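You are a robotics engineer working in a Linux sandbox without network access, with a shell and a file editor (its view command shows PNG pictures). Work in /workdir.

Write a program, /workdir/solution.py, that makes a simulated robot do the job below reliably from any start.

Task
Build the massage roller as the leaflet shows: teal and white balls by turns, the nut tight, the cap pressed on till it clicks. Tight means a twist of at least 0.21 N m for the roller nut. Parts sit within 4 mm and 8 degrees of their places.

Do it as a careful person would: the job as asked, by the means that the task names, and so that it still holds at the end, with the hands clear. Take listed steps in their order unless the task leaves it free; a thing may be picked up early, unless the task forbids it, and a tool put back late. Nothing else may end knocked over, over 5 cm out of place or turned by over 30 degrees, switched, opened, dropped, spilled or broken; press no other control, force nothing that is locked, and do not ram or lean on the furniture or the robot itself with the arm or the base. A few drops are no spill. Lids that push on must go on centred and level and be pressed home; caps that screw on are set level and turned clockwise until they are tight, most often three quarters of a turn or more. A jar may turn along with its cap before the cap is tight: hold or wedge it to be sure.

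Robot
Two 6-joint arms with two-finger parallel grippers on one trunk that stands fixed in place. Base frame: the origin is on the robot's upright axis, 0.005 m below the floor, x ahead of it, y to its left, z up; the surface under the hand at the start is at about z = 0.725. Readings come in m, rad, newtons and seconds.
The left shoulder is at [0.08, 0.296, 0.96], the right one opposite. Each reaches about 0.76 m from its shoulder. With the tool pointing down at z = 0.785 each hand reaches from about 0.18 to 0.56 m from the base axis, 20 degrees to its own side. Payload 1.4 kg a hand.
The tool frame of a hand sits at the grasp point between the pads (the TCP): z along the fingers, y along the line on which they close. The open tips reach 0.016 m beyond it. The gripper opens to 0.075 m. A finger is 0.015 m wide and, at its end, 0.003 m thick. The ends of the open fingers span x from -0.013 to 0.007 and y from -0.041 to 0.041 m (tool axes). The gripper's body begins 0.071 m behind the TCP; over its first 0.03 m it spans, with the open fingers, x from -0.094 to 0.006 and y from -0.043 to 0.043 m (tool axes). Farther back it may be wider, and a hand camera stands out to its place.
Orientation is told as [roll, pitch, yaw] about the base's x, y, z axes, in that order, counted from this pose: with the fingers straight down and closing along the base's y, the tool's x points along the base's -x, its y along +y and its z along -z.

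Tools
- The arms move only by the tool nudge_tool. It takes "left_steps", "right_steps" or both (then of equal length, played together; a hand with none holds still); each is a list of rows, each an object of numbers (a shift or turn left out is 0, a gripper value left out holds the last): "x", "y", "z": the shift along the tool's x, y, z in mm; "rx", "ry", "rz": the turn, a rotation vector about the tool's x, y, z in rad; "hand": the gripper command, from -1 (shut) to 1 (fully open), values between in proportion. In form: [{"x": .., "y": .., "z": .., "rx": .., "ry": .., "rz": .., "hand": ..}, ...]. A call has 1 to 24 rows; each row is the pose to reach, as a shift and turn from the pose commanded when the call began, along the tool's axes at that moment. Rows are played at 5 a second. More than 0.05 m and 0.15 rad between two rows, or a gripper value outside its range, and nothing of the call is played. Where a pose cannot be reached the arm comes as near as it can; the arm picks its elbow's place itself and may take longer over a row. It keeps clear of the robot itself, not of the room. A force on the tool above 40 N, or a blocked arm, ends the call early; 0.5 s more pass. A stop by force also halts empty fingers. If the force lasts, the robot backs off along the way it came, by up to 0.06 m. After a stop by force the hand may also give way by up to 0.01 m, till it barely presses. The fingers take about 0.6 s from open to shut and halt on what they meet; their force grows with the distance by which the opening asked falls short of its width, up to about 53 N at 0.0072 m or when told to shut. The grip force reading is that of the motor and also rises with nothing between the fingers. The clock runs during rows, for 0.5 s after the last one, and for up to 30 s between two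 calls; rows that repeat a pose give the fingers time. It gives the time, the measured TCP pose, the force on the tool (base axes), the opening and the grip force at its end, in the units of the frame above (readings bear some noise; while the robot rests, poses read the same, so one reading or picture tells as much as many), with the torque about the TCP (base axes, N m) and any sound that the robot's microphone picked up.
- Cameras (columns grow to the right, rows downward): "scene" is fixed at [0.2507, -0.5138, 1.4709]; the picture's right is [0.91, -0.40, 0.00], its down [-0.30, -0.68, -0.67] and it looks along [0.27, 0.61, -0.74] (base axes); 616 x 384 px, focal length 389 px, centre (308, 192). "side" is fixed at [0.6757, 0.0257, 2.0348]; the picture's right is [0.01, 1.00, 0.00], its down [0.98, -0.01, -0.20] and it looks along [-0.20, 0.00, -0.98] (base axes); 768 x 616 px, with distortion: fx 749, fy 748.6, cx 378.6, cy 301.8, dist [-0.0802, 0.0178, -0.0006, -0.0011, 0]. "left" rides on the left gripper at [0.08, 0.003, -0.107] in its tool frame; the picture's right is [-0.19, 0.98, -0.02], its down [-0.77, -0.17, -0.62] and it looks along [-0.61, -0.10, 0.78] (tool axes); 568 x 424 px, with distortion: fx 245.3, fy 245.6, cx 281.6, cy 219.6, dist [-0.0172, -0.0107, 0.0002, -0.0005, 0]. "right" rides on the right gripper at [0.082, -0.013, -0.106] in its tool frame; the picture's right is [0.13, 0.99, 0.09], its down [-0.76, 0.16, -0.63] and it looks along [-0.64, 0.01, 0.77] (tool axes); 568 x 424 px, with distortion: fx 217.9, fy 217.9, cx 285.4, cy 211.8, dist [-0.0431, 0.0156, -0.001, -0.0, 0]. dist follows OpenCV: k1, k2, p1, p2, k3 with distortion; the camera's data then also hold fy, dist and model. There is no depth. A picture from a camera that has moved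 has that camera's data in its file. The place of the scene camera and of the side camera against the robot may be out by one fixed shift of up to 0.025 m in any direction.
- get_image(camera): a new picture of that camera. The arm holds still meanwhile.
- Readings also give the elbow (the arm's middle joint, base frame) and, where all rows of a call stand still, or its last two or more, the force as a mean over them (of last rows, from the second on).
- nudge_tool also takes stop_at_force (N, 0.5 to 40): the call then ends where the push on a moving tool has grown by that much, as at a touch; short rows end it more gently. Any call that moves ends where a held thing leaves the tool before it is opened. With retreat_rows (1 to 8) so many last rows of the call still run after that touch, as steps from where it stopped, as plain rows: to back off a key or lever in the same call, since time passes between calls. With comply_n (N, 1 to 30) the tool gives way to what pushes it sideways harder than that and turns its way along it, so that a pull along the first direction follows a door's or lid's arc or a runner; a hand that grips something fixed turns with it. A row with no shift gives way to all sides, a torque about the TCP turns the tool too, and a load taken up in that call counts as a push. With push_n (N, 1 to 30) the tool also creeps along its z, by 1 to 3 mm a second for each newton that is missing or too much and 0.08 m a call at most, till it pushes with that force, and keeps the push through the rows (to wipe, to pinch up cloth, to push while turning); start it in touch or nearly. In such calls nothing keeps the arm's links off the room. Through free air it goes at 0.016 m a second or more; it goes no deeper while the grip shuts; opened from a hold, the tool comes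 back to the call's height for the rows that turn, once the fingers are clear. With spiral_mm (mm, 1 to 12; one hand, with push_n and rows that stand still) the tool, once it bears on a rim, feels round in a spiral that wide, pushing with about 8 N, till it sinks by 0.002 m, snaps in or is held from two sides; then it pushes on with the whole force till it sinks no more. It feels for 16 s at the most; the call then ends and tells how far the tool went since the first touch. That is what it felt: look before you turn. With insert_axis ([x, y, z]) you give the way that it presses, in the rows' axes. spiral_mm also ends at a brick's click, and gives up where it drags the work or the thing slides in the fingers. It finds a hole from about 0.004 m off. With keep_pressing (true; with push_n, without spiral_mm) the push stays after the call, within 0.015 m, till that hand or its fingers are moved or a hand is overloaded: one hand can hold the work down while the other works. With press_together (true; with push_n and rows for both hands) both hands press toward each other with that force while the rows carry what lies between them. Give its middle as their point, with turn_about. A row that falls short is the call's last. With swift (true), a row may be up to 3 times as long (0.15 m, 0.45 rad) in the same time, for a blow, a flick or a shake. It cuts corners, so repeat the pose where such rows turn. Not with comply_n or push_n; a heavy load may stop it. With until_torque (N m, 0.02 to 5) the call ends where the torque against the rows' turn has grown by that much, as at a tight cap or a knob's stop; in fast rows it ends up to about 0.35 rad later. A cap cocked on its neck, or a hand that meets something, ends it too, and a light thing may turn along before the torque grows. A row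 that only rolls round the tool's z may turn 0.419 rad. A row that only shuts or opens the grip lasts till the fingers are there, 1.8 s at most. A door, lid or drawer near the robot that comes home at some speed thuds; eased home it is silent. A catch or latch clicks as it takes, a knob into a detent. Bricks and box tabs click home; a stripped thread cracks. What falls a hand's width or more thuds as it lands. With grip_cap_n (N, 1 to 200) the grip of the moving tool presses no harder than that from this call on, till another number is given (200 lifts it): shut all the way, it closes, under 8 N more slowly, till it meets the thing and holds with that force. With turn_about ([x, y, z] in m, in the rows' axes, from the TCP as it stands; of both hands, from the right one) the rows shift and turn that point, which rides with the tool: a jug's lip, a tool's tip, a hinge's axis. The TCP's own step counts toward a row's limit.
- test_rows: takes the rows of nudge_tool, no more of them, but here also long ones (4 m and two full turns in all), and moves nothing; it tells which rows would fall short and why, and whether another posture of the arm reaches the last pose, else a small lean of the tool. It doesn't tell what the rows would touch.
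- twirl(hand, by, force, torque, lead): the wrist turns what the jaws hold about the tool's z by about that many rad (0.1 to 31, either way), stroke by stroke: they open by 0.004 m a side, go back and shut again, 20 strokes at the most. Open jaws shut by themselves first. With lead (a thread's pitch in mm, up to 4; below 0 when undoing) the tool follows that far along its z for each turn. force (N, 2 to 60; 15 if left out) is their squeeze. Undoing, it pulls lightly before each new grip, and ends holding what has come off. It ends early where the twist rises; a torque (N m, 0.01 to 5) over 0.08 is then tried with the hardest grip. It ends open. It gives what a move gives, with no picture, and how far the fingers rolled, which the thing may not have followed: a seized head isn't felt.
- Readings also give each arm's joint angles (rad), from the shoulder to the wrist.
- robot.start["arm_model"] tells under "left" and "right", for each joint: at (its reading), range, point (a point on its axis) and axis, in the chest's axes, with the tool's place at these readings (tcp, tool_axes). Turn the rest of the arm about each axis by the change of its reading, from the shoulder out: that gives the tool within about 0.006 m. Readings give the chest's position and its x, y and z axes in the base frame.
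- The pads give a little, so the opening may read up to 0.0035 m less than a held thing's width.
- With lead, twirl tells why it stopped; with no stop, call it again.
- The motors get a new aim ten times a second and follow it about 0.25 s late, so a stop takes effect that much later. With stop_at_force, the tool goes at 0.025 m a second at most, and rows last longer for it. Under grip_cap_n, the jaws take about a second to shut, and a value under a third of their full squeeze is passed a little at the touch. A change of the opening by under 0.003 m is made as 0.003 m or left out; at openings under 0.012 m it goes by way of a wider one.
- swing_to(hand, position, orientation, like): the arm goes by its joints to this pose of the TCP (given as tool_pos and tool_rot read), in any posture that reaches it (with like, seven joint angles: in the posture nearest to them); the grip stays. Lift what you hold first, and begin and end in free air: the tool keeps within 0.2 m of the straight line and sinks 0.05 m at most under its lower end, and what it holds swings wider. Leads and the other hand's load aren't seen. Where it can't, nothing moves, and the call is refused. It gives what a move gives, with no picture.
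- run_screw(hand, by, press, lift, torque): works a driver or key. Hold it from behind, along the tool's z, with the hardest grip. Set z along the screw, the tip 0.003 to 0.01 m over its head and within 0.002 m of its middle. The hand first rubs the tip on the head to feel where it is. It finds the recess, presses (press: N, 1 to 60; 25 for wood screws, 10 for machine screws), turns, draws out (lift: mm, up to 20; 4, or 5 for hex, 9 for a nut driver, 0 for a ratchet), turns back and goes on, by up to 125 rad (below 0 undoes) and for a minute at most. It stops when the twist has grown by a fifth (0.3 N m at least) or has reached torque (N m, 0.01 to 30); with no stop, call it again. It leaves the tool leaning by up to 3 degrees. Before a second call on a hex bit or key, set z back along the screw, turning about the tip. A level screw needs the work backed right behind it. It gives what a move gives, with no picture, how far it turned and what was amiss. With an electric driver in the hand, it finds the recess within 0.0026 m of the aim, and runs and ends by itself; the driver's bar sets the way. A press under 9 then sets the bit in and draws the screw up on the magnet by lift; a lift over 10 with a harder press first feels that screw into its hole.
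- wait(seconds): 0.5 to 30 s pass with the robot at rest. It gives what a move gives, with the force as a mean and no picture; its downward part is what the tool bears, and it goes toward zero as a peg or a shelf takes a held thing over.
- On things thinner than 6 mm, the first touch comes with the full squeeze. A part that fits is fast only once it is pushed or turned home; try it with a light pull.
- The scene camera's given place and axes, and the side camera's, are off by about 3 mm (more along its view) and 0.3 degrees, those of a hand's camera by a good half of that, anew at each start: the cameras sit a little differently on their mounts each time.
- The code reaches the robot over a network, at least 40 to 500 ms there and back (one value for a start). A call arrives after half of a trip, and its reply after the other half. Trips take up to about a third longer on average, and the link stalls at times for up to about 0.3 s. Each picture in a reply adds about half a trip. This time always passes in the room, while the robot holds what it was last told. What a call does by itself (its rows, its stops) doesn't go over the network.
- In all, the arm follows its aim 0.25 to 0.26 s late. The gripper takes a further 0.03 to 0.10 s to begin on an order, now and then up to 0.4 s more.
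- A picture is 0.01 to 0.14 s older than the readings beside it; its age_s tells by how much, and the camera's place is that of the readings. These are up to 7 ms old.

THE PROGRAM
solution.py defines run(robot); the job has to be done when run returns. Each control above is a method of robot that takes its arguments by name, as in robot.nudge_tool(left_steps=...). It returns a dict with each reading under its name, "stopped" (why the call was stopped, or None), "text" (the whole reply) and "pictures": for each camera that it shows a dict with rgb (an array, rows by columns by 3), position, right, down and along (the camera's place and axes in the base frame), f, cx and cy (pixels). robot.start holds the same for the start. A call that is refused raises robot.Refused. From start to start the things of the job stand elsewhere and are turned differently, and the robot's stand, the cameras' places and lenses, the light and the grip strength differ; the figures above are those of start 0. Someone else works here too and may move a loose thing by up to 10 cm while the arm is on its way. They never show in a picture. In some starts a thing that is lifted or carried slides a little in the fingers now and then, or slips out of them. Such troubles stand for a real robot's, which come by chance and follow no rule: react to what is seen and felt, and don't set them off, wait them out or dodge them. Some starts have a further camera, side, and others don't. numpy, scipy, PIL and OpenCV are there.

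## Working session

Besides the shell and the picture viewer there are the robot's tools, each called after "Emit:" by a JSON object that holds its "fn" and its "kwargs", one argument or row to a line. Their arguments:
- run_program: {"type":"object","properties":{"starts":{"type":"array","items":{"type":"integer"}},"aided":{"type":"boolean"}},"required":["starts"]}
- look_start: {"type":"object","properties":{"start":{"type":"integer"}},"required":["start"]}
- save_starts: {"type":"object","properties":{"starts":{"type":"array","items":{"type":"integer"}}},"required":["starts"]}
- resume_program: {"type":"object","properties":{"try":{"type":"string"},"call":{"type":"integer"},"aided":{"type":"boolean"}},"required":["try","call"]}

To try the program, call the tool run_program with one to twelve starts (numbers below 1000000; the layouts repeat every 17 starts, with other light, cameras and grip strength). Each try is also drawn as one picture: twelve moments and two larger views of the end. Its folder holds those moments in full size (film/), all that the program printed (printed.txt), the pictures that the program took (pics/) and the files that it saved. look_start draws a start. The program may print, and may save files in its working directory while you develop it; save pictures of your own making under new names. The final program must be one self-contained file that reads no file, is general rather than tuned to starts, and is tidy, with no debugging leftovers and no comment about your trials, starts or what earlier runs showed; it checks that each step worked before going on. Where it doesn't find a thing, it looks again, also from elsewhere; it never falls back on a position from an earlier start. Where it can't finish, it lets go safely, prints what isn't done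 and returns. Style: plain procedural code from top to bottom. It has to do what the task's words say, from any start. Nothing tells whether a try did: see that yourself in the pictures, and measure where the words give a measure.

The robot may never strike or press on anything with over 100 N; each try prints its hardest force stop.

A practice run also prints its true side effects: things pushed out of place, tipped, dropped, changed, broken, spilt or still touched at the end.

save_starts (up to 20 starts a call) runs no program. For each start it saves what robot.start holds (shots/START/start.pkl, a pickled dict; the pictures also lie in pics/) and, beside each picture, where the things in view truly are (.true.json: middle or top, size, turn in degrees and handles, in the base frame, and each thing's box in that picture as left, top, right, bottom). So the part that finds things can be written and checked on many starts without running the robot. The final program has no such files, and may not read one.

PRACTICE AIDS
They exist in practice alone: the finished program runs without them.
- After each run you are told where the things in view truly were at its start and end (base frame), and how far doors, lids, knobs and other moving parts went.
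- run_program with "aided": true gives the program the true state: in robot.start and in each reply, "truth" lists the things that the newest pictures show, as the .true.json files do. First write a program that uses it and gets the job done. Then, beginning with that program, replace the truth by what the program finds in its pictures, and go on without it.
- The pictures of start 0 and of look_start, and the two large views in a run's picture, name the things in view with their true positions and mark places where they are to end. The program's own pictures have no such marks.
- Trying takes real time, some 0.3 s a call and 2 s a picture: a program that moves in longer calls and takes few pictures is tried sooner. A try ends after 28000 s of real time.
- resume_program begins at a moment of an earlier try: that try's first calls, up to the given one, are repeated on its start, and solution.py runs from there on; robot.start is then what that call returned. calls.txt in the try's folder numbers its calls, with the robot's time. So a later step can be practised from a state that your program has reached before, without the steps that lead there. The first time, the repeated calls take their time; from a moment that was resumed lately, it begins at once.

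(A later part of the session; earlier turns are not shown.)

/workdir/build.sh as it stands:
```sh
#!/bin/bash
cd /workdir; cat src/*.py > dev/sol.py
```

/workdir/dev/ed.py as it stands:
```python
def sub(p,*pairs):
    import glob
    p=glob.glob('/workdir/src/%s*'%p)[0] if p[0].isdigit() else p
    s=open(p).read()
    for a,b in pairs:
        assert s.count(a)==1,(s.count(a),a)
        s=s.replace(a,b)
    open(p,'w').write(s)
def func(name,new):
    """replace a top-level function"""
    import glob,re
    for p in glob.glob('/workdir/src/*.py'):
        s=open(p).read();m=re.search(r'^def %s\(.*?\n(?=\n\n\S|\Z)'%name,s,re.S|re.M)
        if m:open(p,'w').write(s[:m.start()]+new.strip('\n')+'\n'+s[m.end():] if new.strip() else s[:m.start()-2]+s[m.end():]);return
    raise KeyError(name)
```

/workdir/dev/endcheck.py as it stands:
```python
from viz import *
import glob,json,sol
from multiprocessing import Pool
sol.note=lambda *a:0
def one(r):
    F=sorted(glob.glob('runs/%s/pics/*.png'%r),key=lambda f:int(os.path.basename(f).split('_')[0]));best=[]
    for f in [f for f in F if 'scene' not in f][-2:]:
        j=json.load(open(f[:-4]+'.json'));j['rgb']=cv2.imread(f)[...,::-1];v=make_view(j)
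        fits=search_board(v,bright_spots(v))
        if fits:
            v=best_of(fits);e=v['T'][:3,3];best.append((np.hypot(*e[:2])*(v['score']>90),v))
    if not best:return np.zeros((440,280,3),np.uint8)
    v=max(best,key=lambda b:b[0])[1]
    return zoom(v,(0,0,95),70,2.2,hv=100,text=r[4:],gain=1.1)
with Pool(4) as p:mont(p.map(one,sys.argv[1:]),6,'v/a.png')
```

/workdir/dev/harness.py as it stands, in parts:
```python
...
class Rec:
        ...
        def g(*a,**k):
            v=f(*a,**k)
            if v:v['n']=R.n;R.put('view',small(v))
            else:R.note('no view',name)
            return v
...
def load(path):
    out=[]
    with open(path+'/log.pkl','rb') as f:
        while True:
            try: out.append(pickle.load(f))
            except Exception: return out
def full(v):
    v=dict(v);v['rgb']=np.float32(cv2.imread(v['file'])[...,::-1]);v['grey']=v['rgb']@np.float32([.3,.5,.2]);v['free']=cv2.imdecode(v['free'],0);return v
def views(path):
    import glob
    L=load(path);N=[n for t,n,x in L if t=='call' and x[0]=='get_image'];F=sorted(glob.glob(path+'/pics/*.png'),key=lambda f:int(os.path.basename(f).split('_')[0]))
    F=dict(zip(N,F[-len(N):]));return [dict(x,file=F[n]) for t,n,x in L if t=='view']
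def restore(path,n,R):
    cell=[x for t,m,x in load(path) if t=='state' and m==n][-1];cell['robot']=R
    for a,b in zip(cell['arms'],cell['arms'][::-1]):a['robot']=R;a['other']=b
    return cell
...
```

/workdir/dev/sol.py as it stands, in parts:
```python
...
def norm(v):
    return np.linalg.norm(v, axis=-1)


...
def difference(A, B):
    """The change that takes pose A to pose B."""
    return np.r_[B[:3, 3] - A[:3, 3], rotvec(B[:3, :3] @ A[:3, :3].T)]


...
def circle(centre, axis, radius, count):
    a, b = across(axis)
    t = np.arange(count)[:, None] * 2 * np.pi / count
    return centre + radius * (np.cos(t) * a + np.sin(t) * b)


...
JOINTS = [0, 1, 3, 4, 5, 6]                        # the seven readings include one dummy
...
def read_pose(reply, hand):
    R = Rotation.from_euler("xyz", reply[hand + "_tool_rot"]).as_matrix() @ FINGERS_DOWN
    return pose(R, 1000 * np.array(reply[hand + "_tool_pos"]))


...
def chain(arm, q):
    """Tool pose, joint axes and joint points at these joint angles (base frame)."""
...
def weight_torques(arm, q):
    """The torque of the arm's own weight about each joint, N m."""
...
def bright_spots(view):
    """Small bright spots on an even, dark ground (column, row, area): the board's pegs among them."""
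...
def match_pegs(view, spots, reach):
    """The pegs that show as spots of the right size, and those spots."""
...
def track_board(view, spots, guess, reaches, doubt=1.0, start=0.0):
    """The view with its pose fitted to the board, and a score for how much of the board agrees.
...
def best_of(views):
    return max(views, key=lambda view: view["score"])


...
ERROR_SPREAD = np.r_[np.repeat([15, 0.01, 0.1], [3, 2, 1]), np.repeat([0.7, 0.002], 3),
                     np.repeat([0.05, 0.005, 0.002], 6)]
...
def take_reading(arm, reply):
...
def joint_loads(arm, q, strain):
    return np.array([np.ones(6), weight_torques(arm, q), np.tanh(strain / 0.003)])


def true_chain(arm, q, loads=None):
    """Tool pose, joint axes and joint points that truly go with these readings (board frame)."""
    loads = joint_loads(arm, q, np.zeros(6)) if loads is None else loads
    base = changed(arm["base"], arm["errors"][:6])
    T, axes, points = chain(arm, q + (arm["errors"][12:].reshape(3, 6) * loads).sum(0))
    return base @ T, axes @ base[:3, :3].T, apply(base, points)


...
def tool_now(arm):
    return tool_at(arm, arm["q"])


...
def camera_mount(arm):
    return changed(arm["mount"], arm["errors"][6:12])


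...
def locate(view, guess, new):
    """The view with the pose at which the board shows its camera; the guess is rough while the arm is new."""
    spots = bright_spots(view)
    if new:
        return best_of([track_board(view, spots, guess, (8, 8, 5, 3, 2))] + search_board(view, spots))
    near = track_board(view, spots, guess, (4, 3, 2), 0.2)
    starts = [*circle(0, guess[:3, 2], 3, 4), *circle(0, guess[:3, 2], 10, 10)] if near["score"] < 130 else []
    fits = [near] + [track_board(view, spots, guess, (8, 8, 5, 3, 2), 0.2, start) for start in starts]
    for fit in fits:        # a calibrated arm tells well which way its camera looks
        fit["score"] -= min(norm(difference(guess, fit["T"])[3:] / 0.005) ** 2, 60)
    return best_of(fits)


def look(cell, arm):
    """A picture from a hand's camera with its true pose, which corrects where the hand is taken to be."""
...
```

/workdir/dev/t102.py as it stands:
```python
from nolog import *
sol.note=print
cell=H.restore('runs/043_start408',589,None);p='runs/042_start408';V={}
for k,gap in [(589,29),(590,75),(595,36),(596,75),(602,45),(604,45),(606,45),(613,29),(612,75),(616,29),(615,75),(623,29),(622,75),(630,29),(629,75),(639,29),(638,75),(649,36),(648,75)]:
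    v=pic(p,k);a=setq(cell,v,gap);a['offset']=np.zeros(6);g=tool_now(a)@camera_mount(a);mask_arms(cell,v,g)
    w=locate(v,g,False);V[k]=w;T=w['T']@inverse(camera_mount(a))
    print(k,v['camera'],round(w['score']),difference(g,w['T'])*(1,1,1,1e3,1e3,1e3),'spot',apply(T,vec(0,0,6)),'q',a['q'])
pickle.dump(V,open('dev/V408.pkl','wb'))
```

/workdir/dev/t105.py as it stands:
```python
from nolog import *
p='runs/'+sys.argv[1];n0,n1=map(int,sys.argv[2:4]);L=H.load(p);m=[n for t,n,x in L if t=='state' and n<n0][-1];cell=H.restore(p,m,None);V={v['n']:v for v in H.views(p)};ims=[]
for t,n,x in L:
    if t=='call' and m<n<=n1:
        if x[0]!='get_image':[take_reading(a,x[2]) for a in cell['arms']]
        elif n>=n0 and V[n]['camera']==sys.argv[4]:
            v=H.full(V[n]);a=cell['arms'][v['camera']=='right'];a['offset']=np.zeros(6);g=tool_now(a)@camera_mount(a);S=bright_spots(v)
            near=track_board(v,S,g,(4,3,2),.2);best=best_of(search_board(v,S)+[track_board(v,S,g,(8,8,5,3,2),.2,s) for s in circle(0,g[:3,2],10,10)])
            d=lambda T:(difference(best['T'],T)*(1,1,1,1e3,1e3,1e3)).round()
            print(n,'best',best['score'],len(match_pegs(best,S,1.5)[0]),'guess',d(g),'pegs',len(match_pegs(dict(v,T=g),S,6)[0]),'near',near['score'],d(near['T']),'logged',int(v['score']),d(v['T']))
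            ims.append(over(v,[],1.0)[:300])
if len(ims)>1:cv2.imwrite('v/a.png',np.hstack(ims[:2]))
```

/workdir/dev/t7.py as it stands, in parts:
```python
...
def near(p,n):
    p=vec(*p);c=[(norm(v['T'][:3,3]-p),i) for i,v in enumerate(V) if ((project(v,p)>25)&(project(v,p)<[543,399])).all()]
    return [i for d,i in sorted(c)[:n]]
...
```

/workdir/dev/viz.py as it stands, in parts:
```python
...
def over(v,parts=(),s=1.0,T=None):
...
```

```bash
cd /workdir && cat dev/nolog.py && sed -n 1,200p dev/harness.py && cat src/40_arms.py
```

```text
from viz import *
import harness as H,sol,glob,json,copy
def pic(p,k):
    f=glob.glob(p+'/pics/%03d_*.png'%k)[0];j=json.load(open(f[:-4]+'.json'));j['rgb']=cv2.imread(f)[...,::-1];return dict(make_view(j),camera=f.split('_')[-1][:-4],n=k)
def setq(cell,v,gap):
    a=cell['arms'][v['camera']=='right'];a['q']=joints_for(a,v['read']@inverse(a['mount']),-0.015);a['aim']=a['q'];a['gap']=gap;return a
"""recording wrapper for development runs"""
import os;os.environ['OMP_NUM_THREADS']=os.environ['OPENBLAS_NUM_THREADS']='1'
import pickle,time,sys,re,traceback
import numpy as np,cv2
cv2.setNumThreads(1)
np.set_printoptions(suppress=True,linewidth=200,precision=2)
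KNOWN=re.compile(r'^(time_s|(left|right)_|chest |(left|right) joints allow)')
class Rec:
    def __init__(s,robot,n=0):
        s._r=robot;s.start=robot.start;s.Refused=robot.Refused;s.n=n;s.t=0;s.f=open('log.pkl','wb');s.txt=open('dev.txt','w')
    def note(s,*a):print('[%d %.0f]'%(s.n,s.t),*a,file=s.txt,flush=True)
    def put(s,tag,x):pickle.dump((tag,s.n,x),s.f);s.f.flush()
    def __getattr__(s,name):
        def call(**kw):
            s.n+=1
            try:r=getattr(s._r,name)(**kw)
            except s.Refused as e:s.note('REFUSED',name,e);raise
            s.t=r.get('time_s',s.t);s.put('call',(name,kw,{k:v for k,v in r.items() if k!='pictures'}))
            extra=[l for l in r['text'].split('\n') if l.strip() and not KNOWN.match(l)]
            if extra and name!='get_image':s.note('REPLY',name,' | '.join(extra)[:400])
            return r
        return call
def small(v):
    return {k:x for k,x in v.items() if k not in('rgb','grey','free')}|{'free':cv2.imencode('.png',v['free'])[1]}
def state(cell):
    return {**{k:v for k,v in cell.items() if k not in('robot','views','first views','first layers')},'arms':[{k:v for k,v in a.items() if k not in('robot','other')} for a in cell['arms']]}
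def attach(sol,robot,n=0):
    R=Rec(robot,n);sol.note=R.note;sol.put=R.put
    def wrap(name):
        f=getattr(sol,name)
        def g(*a,**k):
            v=f(*a,**k)
            if v:v['n']=R.n;R.put('view',small(v))
            else:R.note('no view',name)
            return v
        setattr(sol,name,g)
    wrap('look');wrap('look_from_above')
    sol.mark=lambda cell,tag='':(R.note('MARK',tag,'cpu %.0f'%time.process_time()),R.put('state',state(cell)))
    return R
def load(path):
    out=[]
    with open(path+'/log.pkl','rb') as f:
        while True:
            try: out.append(pickle.load(f))
            except Exception: return out
def full(v):
    v=dict(v);v['rgb']=np.float32(cv2.imread(v['file'])[...,::-1]);v['grey']=v['rgb']@np.float32([.3,.5,.2]);v['free']=cv2.imdecode(v['free'],0);return v
def views(path):
    import glob
    L=load(path);N=[n for t,n,x in L if t=='call' and x[0]=='get_image'];F=sorted(glob.glob(path+'/pics/*.png'),key=lambda f:int(os.path.basename(f).split('_')[0]))
    F=dict(zip(N,F[-len(N):]));return [dict(x,file=F[n]) for t,n,x in L if t=='view']
def restore(path,n,R):
    cell=[x for t,m,x in load(path) if t=='state' and m==n][-1];cell['robot']=R
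    for a,b in zip(cell['arms'],cell['arms'][::-1]):a['robot']=R;a['other']=b
    return cell
def first(sol,path,cell):
    n=[n for t,n,x in load(path) if t=='state'][0];V=[v for v in views(path) if v['n']<=n]
    k=min(i for i,v in enumerate(V) if v['camera']=='scene' or i==len(V)-1)
    cell['first views']=vs=[full(v) for v in V[max(k-12,2):k+1]];cell['first layers']={z:sol.edge_map(vs,z) for z in sol.MAP_LEVELS}
def replay(sol,path,cell):
    import glob,json
    L=load(path);C=[(n,x) for t,n,x in L if t=='call'];N=[n for n,x in C if x[0]=='get_image']
    F=dict(zip(N,sorted(glob.glob(path+'/pics/*.png'),key=lambda f:int(os.path.basename(f).split('_')[0]))[-len(N):]));out=[]
    class Fake:
        def get_image(s,camera):
            j=json.load(open(F[n][:-4]+'.json'));j['rgb']=cv2.imread(F[n])[...,::-1];return {'pictures':{camera:j}}
    cell['robot']=Fake()
    for n,x in C:
        if x[0]!='get_image':[sol.take_reading(a,x[2]) for a in cell['arms']]
        elif x[1]['camera']!='scene':out.append(dict(sol.look(cell,cell['arms'][x[1]['camera']=='right']),n=n))
    return out


# ---------------------------------------------------------------- where the hands truly are

# How far each of an arm's errors may go: its base and its camera (shift, turn), then for each
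# joint the offset, the sag per N m and the play.
ERROR_SPREAD = np.r_[np.repeat([15, 0.01, 0.1], [3, 2, 1]), np.repeat([0.7, 0.002], 3),
                     np.repeat([0.05, 0.005, 0.002], 6)]
READING_SPREAD = np.repeat([0.1, 8e-4, 8e-4], [3, 3, 6])


def make_arm(robot, hand):
    start, side = robot.start, 1 if hand == "left" else -1
    model = start["arm_model"][hand]
    picture = start["pictures"].get(hand) or robot.get_image(camera=hand)["pictures"][hand]
    arm = {"robot": robot, "hand": hand, "side": side, "range": np.array(model["range"])[JOINTS].T,
           "shoulder": 1000 * np.array(start["chest position"]) + (60, 300 * side, 0),
           "axes": np.eye(3)[[2, 1, 1, 1, 0, 2]] * (-side, 1, -side),
           "mount": inverse(read_pose(start, hand)) @ make_view(picture)["read"],
           "base": pose(np.eye(3), -BOARD_LEVEL * UP),
           "errors": np.zeros(30), "sightings": [], "offset": np.zeros(6),
           "aim": np.array(model["at"])[JOINTS], "held": None, "press": 0.0, "clicked": False,
           "drag": vec((0, 2, 5, 0, 0, 0), (0, -2, -5, 0, 0, 0)) / 1000}
    take_reading(arm, start)
    return arm


def take_reading(arm, reply):
    hand = arm["hand"]
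    q = np.array(reply[hand + "_joint angles"])[JOINTS]
    T, axes, points = chain(arm, q)
    miss = np.r_[difference(T, read_pose(reply, hand)), np.zeros(6)]
    J = np.vstack([jacobian(axes, points, T[:3, 3]), np.eye(6)])
    arm["q"] = q + np.linalg.lstsq(J / READING_SPREAD[:, None], miss / READING_SPREAD, rcond=None)[0]
    arm["gap"], arm["reply"] = 1000 * reply[hand + "_finger_gap"], reply


def joint_loads(arm, q, strain):
    return np.array([np.ones(6), weight_torques(arm, q), np.tanh(strain / 0.003)])


def true_chain(arm, q, loads=None):
    """Tool pose, joint axes and joint points that truly go with these readings (board frame)."""
    loads = joint_loads(arm, q, np.zeros(6)) if loads is None else loads
    base = changed(arm["base"], arm["errors"][:6])
    T, axes, points = chain(arm, q + (arm["errors"][12:].reshape(3, 6) * loads).sum(0))
    return base @ T, axes @ base[:3, :3].T, apply(base, points)


def tool_at(arm, q):
    return changed(true_chain(arm, q)[0], arm["offset"])


def tool_now(arm):
    return tool_at(arm, arm["q"])


def held_parts(cell):
    return [{"kind": arm["held"]["kind"], "T": tool_now(arm) @ arm["held"]["grip"]}
            for arm in cell["arms"] if arm["held"]]


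def camera_mount(arm):
    return changed(arm["mount"], arm["errors"][6:12])


def calibrate(arm, view):
    """Adds a located picture to the arm's sightings and fits the arm's errors to them all."""
    q = arm["q"]
    spread = 4 * np.linalg.inv(view["certainty"]) + np.diag(np.repeat([0.4, 0.0012], 3) ** 2)
    others = [s for s in arm["sightings"] if norm(s[0] - q) > 0.12]
    latest = (q, joint_loads(arm, q, q - arm["aim"]), view["T"], np.linalg.inv(spread))
    arm["sightings"] = others[:8] + others[8:][-30:] + [latest]
    for _ in range(3 if len(others) < 6 else 1):
        H, g = np.diag(ERROR_SPREAD ** -2.0), -arm["errors"] / ERROR_SPREAD ** 2
        for q, loads, seen, weight in arm["sightings"]:
            tool, axes, points = true_chain(arm, q, loads)
            camera = tool @ camera_mount(arm)
            by_base = np.eye(6)
            by_base[:3, 3:] = np.cross(np.eye(3), camera[:3, 3] - arm["base"][:3, 3]).T
            by_joint = jacobian(axes, points, camera[:3, 3])
            J = np.hstack([by_base, np.kron(np.eye(2), tool[:3, :3])] + [by_joint * load for load in loads])
            H, g = H + J.T @ weight @ J, g + J.T @ weight @ difference(camera, seen)
        arm["errors"] = arm["errors"] + np.linalg.solve(H, g)


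def reach(arm, goal, spare=0.06):
    """The joint readings at which the tool truly has the goal pose; None if it is out of reach."""
    true = joints_for(arm, inverse(changed(arm["base"], arm["errors"][:6])) @ changed(goal, -arm["offset"]), spare)
    if true is None:
        return None
    q = true - arm["errors"][12:18]
    q = q - arm["errors"][18:24] * weight_torques(arm, q)
    return q if ((q > arm["range"][0] + spare) & (q < arm["range"][1] - spare)).all() else None
```

```bash
cd /workdir && python dev/endcheck.py 042_start406 042_start407 042_start409 042_start410 042_start411; nproc; ls runs | tr '\n' ' '
```

```text
2
002_start0 003_start0 004_start0 005_start0 005_start1 005_start2 006_start0 007_start0 008_start2 009_start2 010_start10 010_start12 010_start3 010_start5 011_start3 011_start6 012_start6 012_start8 013_start8 014_start8 015_start8 016_start8 017_start8 018_start8 019_start8 020_start8 021_start8 022_start1 022_start2 022_start4 023_start1 023_start10 023_start12 023_start16 023_start2 023_start4 023_start5 023_start9 024_start12 024_start4 025_start11 025_start13 025_start14 025_start15 025_start20 025_start22 025_start23 025_start25 025_start29 025_start7 028_start100 028_start102 028_start103 028_start109 028_start110 028_start113 028_start22 028_start25 029_start110 030_start109 030_start11 030_start4 030_start7 031_start110 031_start13 031_start4 031_start5 032_start200 032_start201 032_start202 032_start203 032_start204 032_start205 032_start206 032_start207 032_start208 032_start209 032_start210 032_start211 033_start212 033_start213 033_start214 033_start215 033_start216 033_start217 033_start218 033_start219 033_start220 033_start221 033_start222 033_start223 034_start222 035_start222 036_start222 037_start13 038_start300 038_start301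 038_start302 038_start303 038_start304 038_start305 038_start306 038_start307 038_start308 038_start309 039_start308 040_start302 041_start310 041_start311 042_start400 042_start401 042_start402 042_start403 042_start404 042_start405 042_start406 042_start407 042_start408 042_start409 042_start410 042_start411 043_start408 
```

View /workdir/v/a.png

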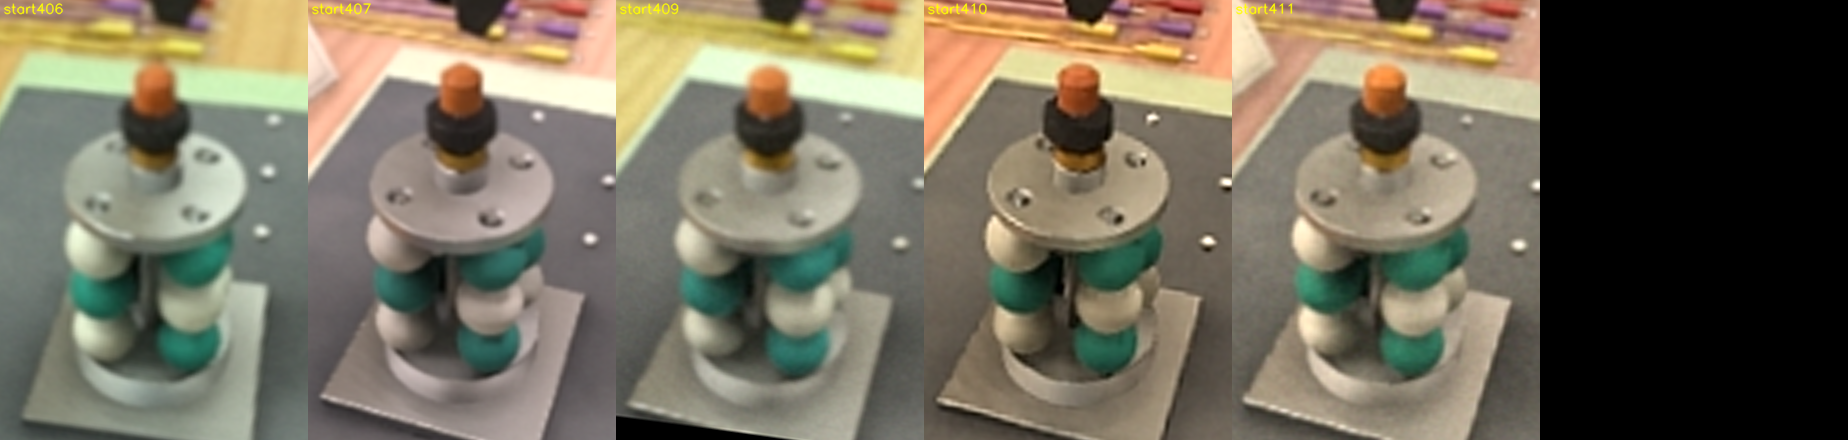

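```bash
cd /workdir && python - <<'E'
import sys;sys.path.insert(0,'dev')
from ed import *
sub('45',('''    starts = [*circle(0, guess[:3, 2], 3, 4), *circle(0, guess[:3, 2], 10, 10)] if near["score"] < 130 else []
''','''    sure = near["score"] > 130 and len(match_pegs(near, spots, 1.0)[0]) > 2     # lettering can pass for an edge
    starts = [] if sure else [*circle(0, guess[:3, 2], 3, 4), *circle(0, guess[:3, 2], 10, 10)]
'''))
E
./build.sh; grep -l "H.replay" dev/*.py; cat > dev/t106.py <<'E'
from nolog import *
import time
for run in sys.argv[1:]:
    p='runs/'+run;L=H.load(p);n0=[n for t,n,x in L if t=='state'][0];cell=H.restore(p,n0,None);V={v['n']:v for v in H.views(p)}
    class Fake:
        def get_image(s,camera):
            f=V[n]['file'];j=json.load(open(f[:-4]+'.json'));j['rgb']=cv2.imread(f)[...,::-1];return {'pictures':{camera:j}}
    cell['robot']=Fake();t0=time.time();k=0;big=[];pg=[]
    for t,n,x in L:
        if t!='call' or n<=n0:continue
        if x[0]!='get_image':[take_reading(a,x[2]) for a in cell['arms']]
        elif x[1]['camera']!='scene' and n in V:
            a=cell['arms'][x[1]['camera']=='right'];a['offset']*=0;a['aim']=a['q'];g=tool_now(a)@camera_mount(a);v=sol.look(cell,a);k+=1
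            d=difference(V[n]['T'],v['T']);S=bright_spots(v);m=len(match_pegs(v,S,1.5)[0]);pg.append(m)
            if norm(d[:3])>2.5 or norm(difference(g,v['T'])[:3])>6:print(' ',n,v['camera'],'old',int(V[n]['score']),len(match_pegs(dict(v,T=V[n]['T']),S,1.5)[0]),'new',int(v['score']),m,'d',d[:3].round(1),'vs guess',difference(g,v['T'])[:3].round(1))
    print(run,k,'looks',round(time.time()-t0),'s pegs',np.bincount(pg),flush=True)
E
cd /workdir && PYTHONPATH=dev python dev/t106.py 043_start408
```

```text
dev/t22.py
dev/t28.py
dev/t30.pyTraceback (most recent call last):
  File "/workdir/dev/t106.py", line 1, in <module>
    from nolog import *
  File "/workdir/dev/nolog.py", line 1, in <module>
    from viz import *
  File "/workdir/dev/viz.py", line 3, in <module>
    from sol import *
  File "/workdir/dev/sol.py", line 10, in <module>
    import cv2
ModuleNotFoundError: No module named 'cv2'
```

```bash
cd /workdir && python dev/t106.py 043_start408 & cd /workdir && python dev/t102.py | cut -c1-150; wait
```

```text
589 left 250 [-0.38  0.02  0.72  1.29 -2.97 -1.57] spot [-21.9   20.08 124.67] q [ 0.47  0.72  1.37  0.63  1.38 -0.31]
590 right 318 [ 0.11  0.46 -0.96  0.2  -1.96 -2.63] spot [-154.88  -92.8   272.13] q [ 0.69  0.06  1.81  0.63  1.55 -0.07]
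595 left 336 [-0.43 -0.25 -1.19  1.55 -0.96 -1.03] spot [-23.99  20.73 188.1 ] q [ 0.47  0.68  1.17  0.88  1.38 -0.32]
596 right 343 [ 0.1   0.36 -1.1   0.42 -2.21 -2.46] spot [-154.9   -92.88  272.04] q [ 0.69  0.06  1.81  0.63  1.55 -0.07]
602 right 171 [ 0.1  -0.11  0.61  4.44 -0.97 -3.04] spot [-100.01 -294.27   57.47] q [0.2  0.41 2.23 0.14 1.7  0.19]
604 right 139 [ 0.    0.36  0.86  4.33 -1.65 -2.51] spot [-102.47 -292.94   34.11] q [0.21 0.48 2.26 0.05 1.71 0.19]
606 right 119 [0.15 0.48 0.55 7.6  0.15 0.36] spot [-100.02 -292.4     6.59] q [ 0.21  0.58  2.26 -0.06  1.71  0.2 ]
613 right 231 [  9.6   -0.43  -3.54   0.51   9.55 -11.85] spot [-12.17 -19.11 154.61] q [ 0.61  1.02  0.71  1.04  1.47 -0.28]
612 left 309 [-0.36  0.57 -0.83  5.15  0.39  4.31] spot [-148.46   94.81  275.57] q [ 0.34 -0.14  1.97  0.65  1.24 -0.36]
616 right 220 [ 9.35 -0.38 -3.04 -0.57 10.17 -9.96] spot [ -8.85 -14.76 130.52] q [ 0.61  1.06  0.73  0.99  1.46 -0.28]
615 left 298 [-0.19  0.55 -0.8   5.3   0.54  3.94] spot [-148.32   94.75  275.62] q [ 0.34 -0.14  1.97  0.65  1.24 -0.36]
623 right 205 [ 7.89  0.8  -3.54 -0.89 11.22 -6.45] spot [ -7.48 -15.83 130.47] q [ 0.61  1.06  0.73  0.99  1.46 -0.28]
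622 left 298 [-0.37  0.42 -1.11  5.16 -0.25  3.87] spot [-148.49   94.61  275.41] q [ 0.34 -0.14  1.97  0.65  1.24 -0.36]
630 right 208 [ 7.81 -0.02 -3.65  0.67 14.19 -5.  ] spot [ -6.23 -16.88 129.41] q [ 0.61  1.06  0.73  0.98  1.47 -0.28]
629 left 298 [-0.43  0.45 -0.93  5.22  0.11  3.9 ] spot [-148.46   94.64  275.57] q [ 0.34 -0.14  1.97  0.64  1.24 -0.36]
639 right 226 [ 8.48  0.68 -3.21  0.54  8.75 -8.09] spot [ -7.76 -15.17 119.74] q [ 0.6   1.07  0.75  0.96  1.44 -0.28]
638 left 292 [-0.35  0.61 -1.02  4.96  0.13  3.68] spot [-148.4    94.77  275.63] q [ 0.34 -0.14  1.97  0.65  1.24 -0.36]
649 right 236 [12.23  2.02 -4.95  2.44 14.32 -7.97] spot [ -3.6  -17.09 161.32] q [ 0.61  1.08  0.56  1.14  1.48 -0.29]
648 left 314 [-0.45  0.48 -0.86  5.18  0.11  3.99] spot [-148.46   94.56  275.79] q [ 0.35 -0.14  1.97  0.64  1.24 -0.36]
  375 right old 138 0 new 230 4 d [10.4  7.6 -8.4] vs guess [ 6.5  0.4 -3.1]
  378 right old 145 0 new 217 4 d [10.8  7.2 -7.3] vs guess [ 6.1  0.  -2.4]
  387 right old 143 0 new 206 3 d [10.6  7.9 -6.8] vs guess [ 5.1  0.9 -2. ]
  392 right old 177 0 new 228 3 d [ 11.9  10.  -10. ] vs guess [ 8.5  2.8 -4.3]
  592 right old 171 3 new 177 3 d [ 0. -0. -0.] vs guess [ 6.5 -0.3 -1.2]
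043_start408 209 looks 42 s pegs [17 22 18 30 32 34  6 14 19  9  3  2  1  2]
```

```bash
cd /workdir && (python dev/t106.py 032_start200 032_start201 032_start202 032_start203 028_start103 032_start204 > /tmp/a.txt & python dev/t106.py 032_start205 032_start206 032_start207 038_start306 028_start102 041_start310 > /tmp/b.txt; wait); cat /tmp/a.txt /tmp/b.txt | cut -c1-140 | head -120
```

```text
032_start200 287 looks 64 s pegs [22 32 54 30 50 26 37 18  8 10]
032_start201 287 looks 45 s pegs [25 10 19 29 98 47 35  9  8  2  0  5]
  422 left old 60 0 new 55 0 d [-0.3  2.6  1.6] vs guess [0.5 4.1 2.4]
032_start202 309 looks 53 s pegs [21 11 34 44 43 82 35 21 13  1  0  3  1]
032_start203 320 looks 44 s pegs [15  7 29 45 52 26 48 43 25 18  4  2  4  0  1  1]
  604 right old 74 0 new 62 0 d [ 2.1 -2.5  1.4] vs guess [ 1.1 -0.1 -0.5]
  606 right old 51 0 new 43 0 d [2.9 0.1 0.1] vs guess [ 2.2  1.7 -1.1]
028_start103 410 looks 63 s pegs [22 28 42 44 71 39 72 24 12  6 14 10 17  5  4]
  331 right old 137 3 new 140 3 d [0.  0.  0.2] vs guess [ 7.5  0.6 -1.9]
  546 right old 266 4 new 262 4 d [-0.   0.1  0.1] vs guess [ 4.9  1.7 -3. ]
032_start204 307 looks 64 s pegs [35 42 30 24 38 63 26 29 12  6  2]
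032_start205 305 looks 57 s pegs [29 16 48 62 47 46 33 13  5  3  3]
032_start206 371 looks 74 s pegs [32 29 61 73 73 17 44 26  5  4  1  2  2  1  1]
032_start207 297 looks 58 s pegs [26 51 19 37 47 41 39 20 13  1  3]
038_start306 143 looks 21 s pegs [15  3  7 13 13 18 16 13 18 11 11  3  0  2]
  75 left old 19 0 new 17 0 d [-0.9  2.  -1.3] vs guess [0. 0. 0.]
  705 right old 147 0 new 206 3 d [ 3.9  2.  -2.4] vs guess [ 5.9  0.4 -2.8]
  722 right old 253 4 new 247 4 d [ 0.1 -0.   0.1] vs guess [ 6.3  2.5 -3.9]
  1210 right old 288 7 new 283 7 d [0.2 0.  0.2] vs guess [ 6.4  0.9 -3.9]
  1497 right old 301 8 new 295 8 d [-0.1 -0.1  0.1] vs guess [ 8.8 -0.5 -5.5]
028_start102 523 looks 78 s pegs [36 35 33 45 39 40 51 47 55 46 36 18 23 12  6  1]
  38 left old 42 0 new 42 0 d [0. 0. 0.] vs guess [ 0.7  2.1 -5.7]
  40 left old 66 0 new 56 0 d [-3.3 -3.   2.5] vs guess [-1.4  0.9 -2.6]
  81 right old 58 0 new 44 0 d [-0.6 -0.2 -0.3] vs guess [-3.2  0.2 -5.3]
  364 right old 237 7 new 237 7 d [0.1 0.  0.1] vs guess [-6.2  0.4 -3.2]
  526 left old 193 1 new 200 0 d [-0.6 -4.2 -2.4] vs guess [-0.6 -3.3 -2.1]
041_start310 312 looks 55 s pegs [17 22 34 45 76 30 40 26  9  4  4  1  2  1  0  1]
```

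```bash
cd /workdir && python dev/t105.py 028_start102 520 532 left; cat > dev/t107.py <<'E'
from nolog import *
from scipy.optimize import least_squares
for run in sys.argv[1:]:
    p='runs/'+run;L=H.load(p);cell=H.restore(p,[n for t,n,x in L if t=='state'][-1],None);V={v['n']:v for v in H.views(p)};D={'left':[],'right':[]}
    for t,n,x in L:
        if t!='call':continue
        if x[0]!='get_image':[take_reading(a,x[2]) for a in cell['arms']]
        elif x[1]['camera']!='scene' and n in V and V[n]['score']>190:
            a=cell['arms'][x[1]['camera']=='right']
            if all(norm(a['q']-d[0])>0.1 for d in D[a['hand']]):D[a['hand']].append((a['q'].copy(),V[n]['T'],n))
    for a in cell['arms']:
        d=D[a['hand']];qm=np.mean([x[0] for x in d],0);e0=a['errors'].copy();out=[]
        for name,feat,sp in [('none',lambda q:np.zeros((0,6)),1),('gain',lambda q:np.array([q-qm]),.02),('quad',lambda q:np.array([q-qm,(q-qm)**2]),.02),('sign',lambda q:np.array([np.tanh(weight_torques(a,q)/.3)]),.01)]:
            k=feat(qm).size
            def res(x,pr=True):
                a['errors']=x[:30];r=[]
                for q,T,n in d:
                    r.append(difference(true_chain(a,q+(x[30:].reshape(-1,6)*feat(q)).sum(0),joint_loads(a,q,np.zeros(6)))[0]@camera_mount(a),T)/np.repeat([1,.003],3))
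                return np.r_[np.ravel(r),x[:30]/ERROR_SPREAD,x[30:]/sp] if pr else np.array(r)
            s=least_squares(res,np.r_[e0,np.zeros(k)],x_scale='jac',max_nfev=4);r=res(s.x,False)
            out.append('%s rms %.2f max %.1f'%(name,np.sqrt((r**2).mean()),norm(r[:,:3]).max()))
            if name=='none':i=norm(r[:,:3]).argmax();w=(d[i][2],d[i][0])
            if name=='quad':w+=((1000*s.x[30:]).round(),)
        print(run,a['hand'],len(d),' | '.join(out),*w,flush=True)
E
(python dev/t107.py 038_start306 032_start204 > /tmp/a.txt & python dev/t107.py 028_start102 032_start200 > /tmp/b.txt; wait); cat /tmp/a.txt /tmp/b.txt
```

```text
526 best 208 7 guess [ 0.  0. -0. -1.  1.  1.] pegs 7 near 208 [0. 0. 0. 0. 0. 0.] logged 208 [ 0.  0.  0. -0.  0. -0.]
531 best 231 6 guess [ 0. -0. -1. -1.  1.  0.] pegs 6 near 231 [ 0.  0. -0. -0.  0. -0.] logged 231 [ 0.  0. -0. -1.  0. -1.]
038_start306 left 50 none rms 0.51 max 1.6 | gain rms 0.47 max 1.7 | quad rms 0.45 max 1.7 | sign rms 0.50 max 1.7 154 [ 0.46  0.41  1.7   0.28  1.39 -0.15] [-3. -1. -0. -8. -8. -0.  1.  2.  0. -3. -4.  1.]
038_start306 right 42 none rms 0.55 max 1.3 | gain rms 0.45 max 1.3 | quad rms 0.41 max 1.3 | sign rms 0.55 max 1.4 28 [0.33 0.72 1.01 1.3  1.65 0.33] [ -8.  -9.  -2.  -8.  -6.  -0.   3.  14.  -5.  -1. -19.   1.]
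032_start204 left 32 none rms 0.61 max 2.3 | gain rms 0.56 max 2.3 | quad rms 0.54 max 2.2 | sign rms 0.57 max 2.4 271 [ 0.51  0.94  0.91  0.84  1.42 -0.25] [ 0. -8. -1. -5. -9. -1. -1.  2.  3. -5.  3.  0.]
032_start204 right 34 none rms 1.17 max 5.3 | gain rms 1.11 max 4.8 | quad rms 1.10 max 4.8 | sign rms 1.16 max 5.2 546 [ 0.62  1.02  0.56  1.2   1.47 -0.28] [-2. 27.  3. -2. -6. -1.  7. 10. -0.  3. -1.  0.]
028_start102 left 115 none rms 0.55 max 2.1 | gain rms 0.52 max 2.3 | quad rms 0.49 max 2.6 | sign rms 0.53 max 2.1 659 [ 0.47  0.66  1.31  0.72  1.4  -0.31] [ -4.  -5.  -1.  -5. -12.  -1.   7.   3.   0.  -7.  -9.   1.]
028_start102 right 136 none rms 0.88 max 9.8 | gain rms 0.81 max 9.4 | quad rms 0.79 max 8.8 | sign rms 0.87 max 9.8 1497 [ 0.27  1.27  0.58  1.46  0.99 -1.79] [ -5.  22.  -1.  -7. -11.  -0.  11.   6.  -3.  -4. -14.  -0.]
032_start200 left 27 none rms 0.50 max 1.7 | gain rms 0.48 max 1.7 | quad rms 0.46 max 1.8 | sign rms 0.48 max 1.7 566 [ 0.64  0.61  1.43  0.52  1.28 -0.35] [-1. -0. -0. -1. -8. -1.  4. -1.  0. -1. -2.  2.]
032_start200 right 51 none rms 0.56 max 1.9 | gain rms 0.52 max 1.8 | quad rms 0.51 max 1.8 | sign rms 0.54 max 1.8 549 [0.5  0.99 0.61 1.51 1.84 1.28] [  6.   4.  -1.  -3. -11.   1.  12.  -1.   0.  -1.  -1.   0.]
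```

```bash
cd /workdir && python dev/t105.py 041_start310 520 532 left; cat > dev/t108.py <<'E'
from nolog import *
p='runs/'+sys.argv[1];n0,n1=map(int,sys.argv[2:4]);L=H.load(p);cell=H.restore(p,[n for t,n,x in L if t=='state' and n<n0][-1],None);V={v['n']:v for v in H.views(p)}
a=cell['arms'][1];a['offset']*=0
for t,n,x in L:
    if t=='call' and n0<=n<=n1:
        if x[0]!='get_image':
            take_reading(a,x[2]);q=np.array(x[2]['right_joint angles'])
            if 'right_steps' in x[1] or x[1].get('hand')=='right':print(n,x[0][:5],q,(difference(chain(a,q[JOINTS])[0],read_pose(x[2],'right'))*(1,1,1,1e3,1e3,1e3)).round(1),x[2]['chest position'],x[2]['chest axes'][0],x[2]['right_force'],x[2]['right_moment'],x[2]['stopped'])
        elif x[1]['camera']=='right':print(n,'   look',(difference(tool_now(a)@camera_mount(a),V[n]['T'])*(1,1,1,1e3,1e3,1e3)).round(1),(difference(read_pose(a['reply'],'right')@a['mount'],V[n]['read'])*(1,1,1,1e3,1e3,1e3)).round(1),V[n]['score'])
E
python dev/t108.py 032_start204 505 560
```

```text
520 best 304 6 guess [ 0. -1. -1. -2.  1. -4.] pegs 6 near 304 [-0. -0. -0. -0. -0.  0.] logged 303 [-0. -0. -0. -0. -0. -0.]
522 best 248 4 guess [ 0. -2. -1. -2.  3. -4.] pegs 4 near 248 [-0.  0.  0.  0. -0.  0.] logged 247 [ 0. -0. -0. -0.  0. -0.]
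526 best 207 0 guess [  1.   3.   2.   3. -13.  -5.] pegs 2 near 196 [  0.   4.   2.   3. -12.  -2.] logged 193 [  1.   4.   3.   4. -11.  -2.]
531 best 258 5 guess [-1. -2. -0.  3.  3. -1.] pegs 5 near 258 [-0.  0.  0.  0.  0.  0.] logged 257 [-0. -0.  0.  1. -0.  1.]
508    look [-1.  -0.8 -0.5 -6.4  0.6  0.2] [-0.1  0.3 -0.3  1.   1.3 -1.5] 261.78460155916787
513    look [-1.1 -0.6 -0.3 -6.6  1.  -0.2] [-0.1  0.3 -0.2  1.2  1.3 -1.4] 296.5139748006726
514 nudge [-0.2   0.11  0.    1.94  1.19  1.58 -0.7 ] [ 0.1 -0.2 -0.6  0.6 -0.1 -1.6] [-0.0, 0.0, 0.9602] [1.0, 0.0, 0.0] [0.7, 1.4, 2.9] [0.06, -0.07, -0.06] None
515 swing [-0.2   0.11  0.    1.94  1.19  1.58 -0.7 ] [ 0.1 -0.1 -0.5 -0.2  0.  -1.4] [-0.0, 0.0, 0.9602] [1.0, 0.0, 0.0] [0.2, 0.5, 0.5] [-0.01, 0.01, -0.02] None
518 nudge [0.19 0.39 0.   2.23 0.17 1.7  0.18] [-0.4 -0.4 -0.3 -0.6  1.2 -1.1] [-0.0, 0.0, 0.9602] [1.0, 0.0, 0.0] [0.1, -1.5, 3.9] [0.05, 0.11, 0.08] None
519    look [ 1.3 -0.1 -0.1  0.   1.5 -1.1] [ 0.   0.2 -0.4 -0.5 -0.6 -1.5] 179.7649262615052
520 nudge [0.2  0.45 0.   2.25 0.08 1.7  0.19] [ 0.  -0.6 -0.4 -2.3 -0.3 -0.4] [-0.0, 0.0, 0.9602] [1.0, 0.0, 0.0] [0.8, -1.0, 3.4] [0.06, 0.07, 0.03] None
521    look [ 1.4 -0.1 -0.4  0.4  0.7 -1. ] [ 0.   0.3 -0.4  1.3 -0.5 -0.7] 170.93671012536038
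522 nudge [ 0.2   0.55  0.    2.27 -0.03  1.7   0.19] [ 0.6  0.1  0.2 -0.  -1.2  0.3] [-0.0, 0.0, 0.9602] [1.0, 0.0, 0.0] [0.8, -0.4, 3.9] [0.0, 0.1, 0.02] None
523    look [ 1.  -0.  -0.8  1.4  1.9  0.6] [-0.1 -0.  -0.6  0.1 -0.8 -0.4] 97.37245098627795
524 nudge [ 0.2   0.55  0.    2.27 -0.04  1.7   0.19] [ 0.5 -0.3  0.1 -0.4 -0.3  0.3] [-0.0, 0.0, 0.9602] [1.0, 0.0, 0.0] [0.3, -0.6, 1.0] [-0.01, 0.01, -0.03] None
525 nudge [0.2  0.33 0.   2.21 0.25 1.7  0.18] [ 0.1  0.5 -0.  -1.2 -0.5  1.9] [-0.0, 0.0, 0.9602] [1.0, 0.0, 0.0] [-0.2, -0.1, -4.8] [0.01, -0.05, 0.02] None
526 nudge [ 0.61  0.99  0.    0.74  1.04  1.46 -0.3 ] [-0.1 -0.3 -0.4  0.7  1.3 -1.6] [-0.0, 0.0, 0.9602] [1.0, 0.0, 0.0] [-13.7, -8.1, -3.2] [-0.03, -0.08, -0.09] None
529    look [ 3.9 -0.4 -1.7  1.   0.  -8.8] [-0.   0.1 -0.2  1.4  1.1 -0. ] 234.6641874189041
530 nudge [ 0.62  0.97  0.    0.83  0.97  1.47 -0.29] [ 0.3 -0.  -0.5 -0.7  0.4 -1. ] [-0.0, 0.0, 0.9602] [1.0, 0.0, 0.0] [12.0, 6.7, 0.7] [-0.02, 0.11, 0.08] None
532    look [ 1.9 -0.4 -1.1 -0.2  2.6 -3.6] [-0.4 -0.2 -0.5  2.1  1.1 -0.3] 236.7914140624688
533 nudge [ 0.62  0.97  0.    0.83  0.96  1.48 -0.29] [ 0.5 -0.1  0.5  2.1 -2.1 -0.5] [-0.0, 0.0, 0.9602] [1.0, 0.0, 0.0] [0.4, -0.3, 0.4] [0.06, 0.13, 0.03] None
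534 nudge [ 0.62  0.97  0.    0.83  0.95  1.48 -0.29] [ 0.5 -0.4  0.7  1.9 -0.6 -1.2] [-0.0, 0.0, 0.9602] [1.0, 0.0, 0.0] [1.1, 1.6, 0.4] [-0.12, 0.01, -0.01] None
535 nudge [ 0.62  0.97  0.    0.83  0.97  1.47 -0.29] [-0.4  0.2  0.2 -1.4  1.2 -0.5] [-0.0, 0.0, 0.9602] [1.0, 0.0, 0.0] [-8.0, -5.3, -3.1] [-0.03, -0.09, -0.04] None
536 nudge [ 0.62  0.97  0.    0.83  0.95  1.47 -0.29] [-0.1 -0.1  0.  -1.8 -1.6 -0.7] [-0.0, 0.0, 0.9602] [1.0, 0.0, 0.0] [4.3, 2.7, 0.5] [-0.03, 0.12, 0.02] None
537 nudge [ 0.62  0.97  0.    0.83  0.97  1.47 -0.29] [-0.1  0.2  0.4 -0.2 -0.5  0.4] [-0.0, 0.0, 0.9602] [1.0, 0.0, 0.0] [-7.1, -4.4, -1.6] [-0.01, -0.12, -0.06] None
538 nudge [ 0.62  0.99  0.    0.83  0.97  1.47 -0.29] [-0.1  0.1  0.3  1.1 -1.4 -0.1] [-0.0, 0.0, 0.9602] [1.0, 0.0, 0.0] [-6.7, -4.3, 0.5] [-0.02, -0.06, -0.05] None
539 nudge [ 0.62  1.01  0.    0.83  0.97  1.47 -0.29] [ 0.2 -0.2 -0.1 -0.6  0.3 -0.4] [-0.0, 0.0, 0.9602] [1.0, 0.0, 0.0] [-4.7, -2.2, 0.6] [-0.01, 0.02, -0.01] None
541    look [ 2.2  0.2 -1.2  1.2  0.9 -2.5] [-0.3  0.1 -1.1  1.6  1.6 -0.4] 241.81164839067213
542 nudge [ 0.62  0.97  0.    0.95  0.85  1.47 -0.28] [ 0.2  0.5 -0.3  1.7 -0.6  2.2] [-0.0, 0.0, 0.9602] [1.0, 0.0, 0.0] [11.2, 7.9, 0.8] [-0.01, 0.11, 0.07] None
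543 nudge [ 0.62  0.98  0.    0.95  0.85  1.47 -0.28] [ 0.3  0.2  0.   1.8 -0.4  0.4] [-0.0, 0.0, 0.9602] [1.0, 0.0, 0.0] [-3.1, -1.1, 0.1] [0.01, 0.0, -0.03] None
544 nudge [ 0.62  1.02  0.    0.56  1.2   1.47 -0.28] [ 0.1  0.1  0.1 -0.7  0.2 -1.1] [-0.0, 0.0, 0.9602] [1.0, 0.0, 0.0] [-11.5, -7.3, -2.9] [0.02, -0.06, -0.04] None
546    look [ 5.1  1.4 -3.   1.2  2.8 -6.8] [-0.2 -0.6 -0.6  2.5  1.3 -0.3] 266.23918925117596
549 nudge [-0.2   0.08  0.    1.95  1.18  1.59 -0.71] [-0.2  0.1 -0.5  0.4  1.   0. ] [-0.0, 0.0, 0.9602] [1.0, 0.0, 0.0] [6.4, 0.2, 1.7] [0.05, -0.05, -0.08] None
550 swing [-0.2   0.09  0.    1.95  1.18  1.59 -0.71] [ 0.2  0.1  0.1  0.8 -1.3  2.1] [-0.0, 0.0, 0.9602] [1.0, 0.0, 0.0] [0.8, -0.2, -0.2] [0.01, 0.03, 0.0] None
```

```bash
cd /workdir && cat > dev/t109.py <<'E'
from nolog import *
p='runs/'+sys.argv[1];n=int(sys.argv[2]);V={v['n']:v for v in H.views(p)};v=H.full(V[n]);g=v['T'];S=bright_spots(v);print(S.round(1))
near=track_board(v,S,g,(4,3,2),.2);F=[track_board(v,S,g,(8,8,5,3,2),.2,s) for s in [*circle(0,g[:3,2],3,4),*circle(0,g[:3,2],10,10)]]
for w in [near]+F:print(w['score'],len(match_pegs(w,S,1)[0]),len(match_pegs(w,S,3)[0]),(difference(g,w['T'])*(1,1,1,1e3,1e3,1e3)).round(1))
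cv2.imwrite('v/a.png',np.hstack([over(w,[],1.6) for w in (near,best_of(F))]))
E
python dev/t109.py 041_start310 526
```

```text
[[347.8 163.6  97. ]
 [165.9 222.   27. ]
 [556.8 399.6  65. ]]
195 2 2 [-0.4 -0.7 -0.4 -0.7 -1.4  0.4]
191 2 2 [ 1.5 -1.4  0.3  1.3 15.9 -0.7]
192 2 2 [ 1.4 -1.2  0.5  2.8 13.9 -1.6]
191 2 2 [ 1.5 -1.4  0.3  1.3 15.9 -0.7]
191 2 2 [ 1.5 -1.4  0.3  1.4 15.8 -0.7]
201 0 1 [-0.7 -2.  -2.9 -4.2 11.4  2.5]
202 0 1 [-0.7 -5.4 -2.8 -3.7 11.3  2.2]
210 0 1 [-0.8 -4.3 -2.9 -4.  11.1  2.4]
156 0 0 [ 4.8 -5.9  5.4 11.1 20.  -6.3]
191 2 2 [ 1.5 -1.4  0.4  1.6 15.5 -0.9]
177 1 2 [ 1.4 -1.2 -0.   0.1 16.6  0. ]
182 1 2 [ 1.2 -1.  -0.5 -2.  18.3  1.2]
90 0 0 [-1.9 -2.1  7.9 15.  22.8  9.5]
72 0 0 [-5.2  0.9  9.3 17.1 24.7 17.5]
204 0 1 [-0.8 -2.9 -2.9 -4.1 11.   2.5]
```

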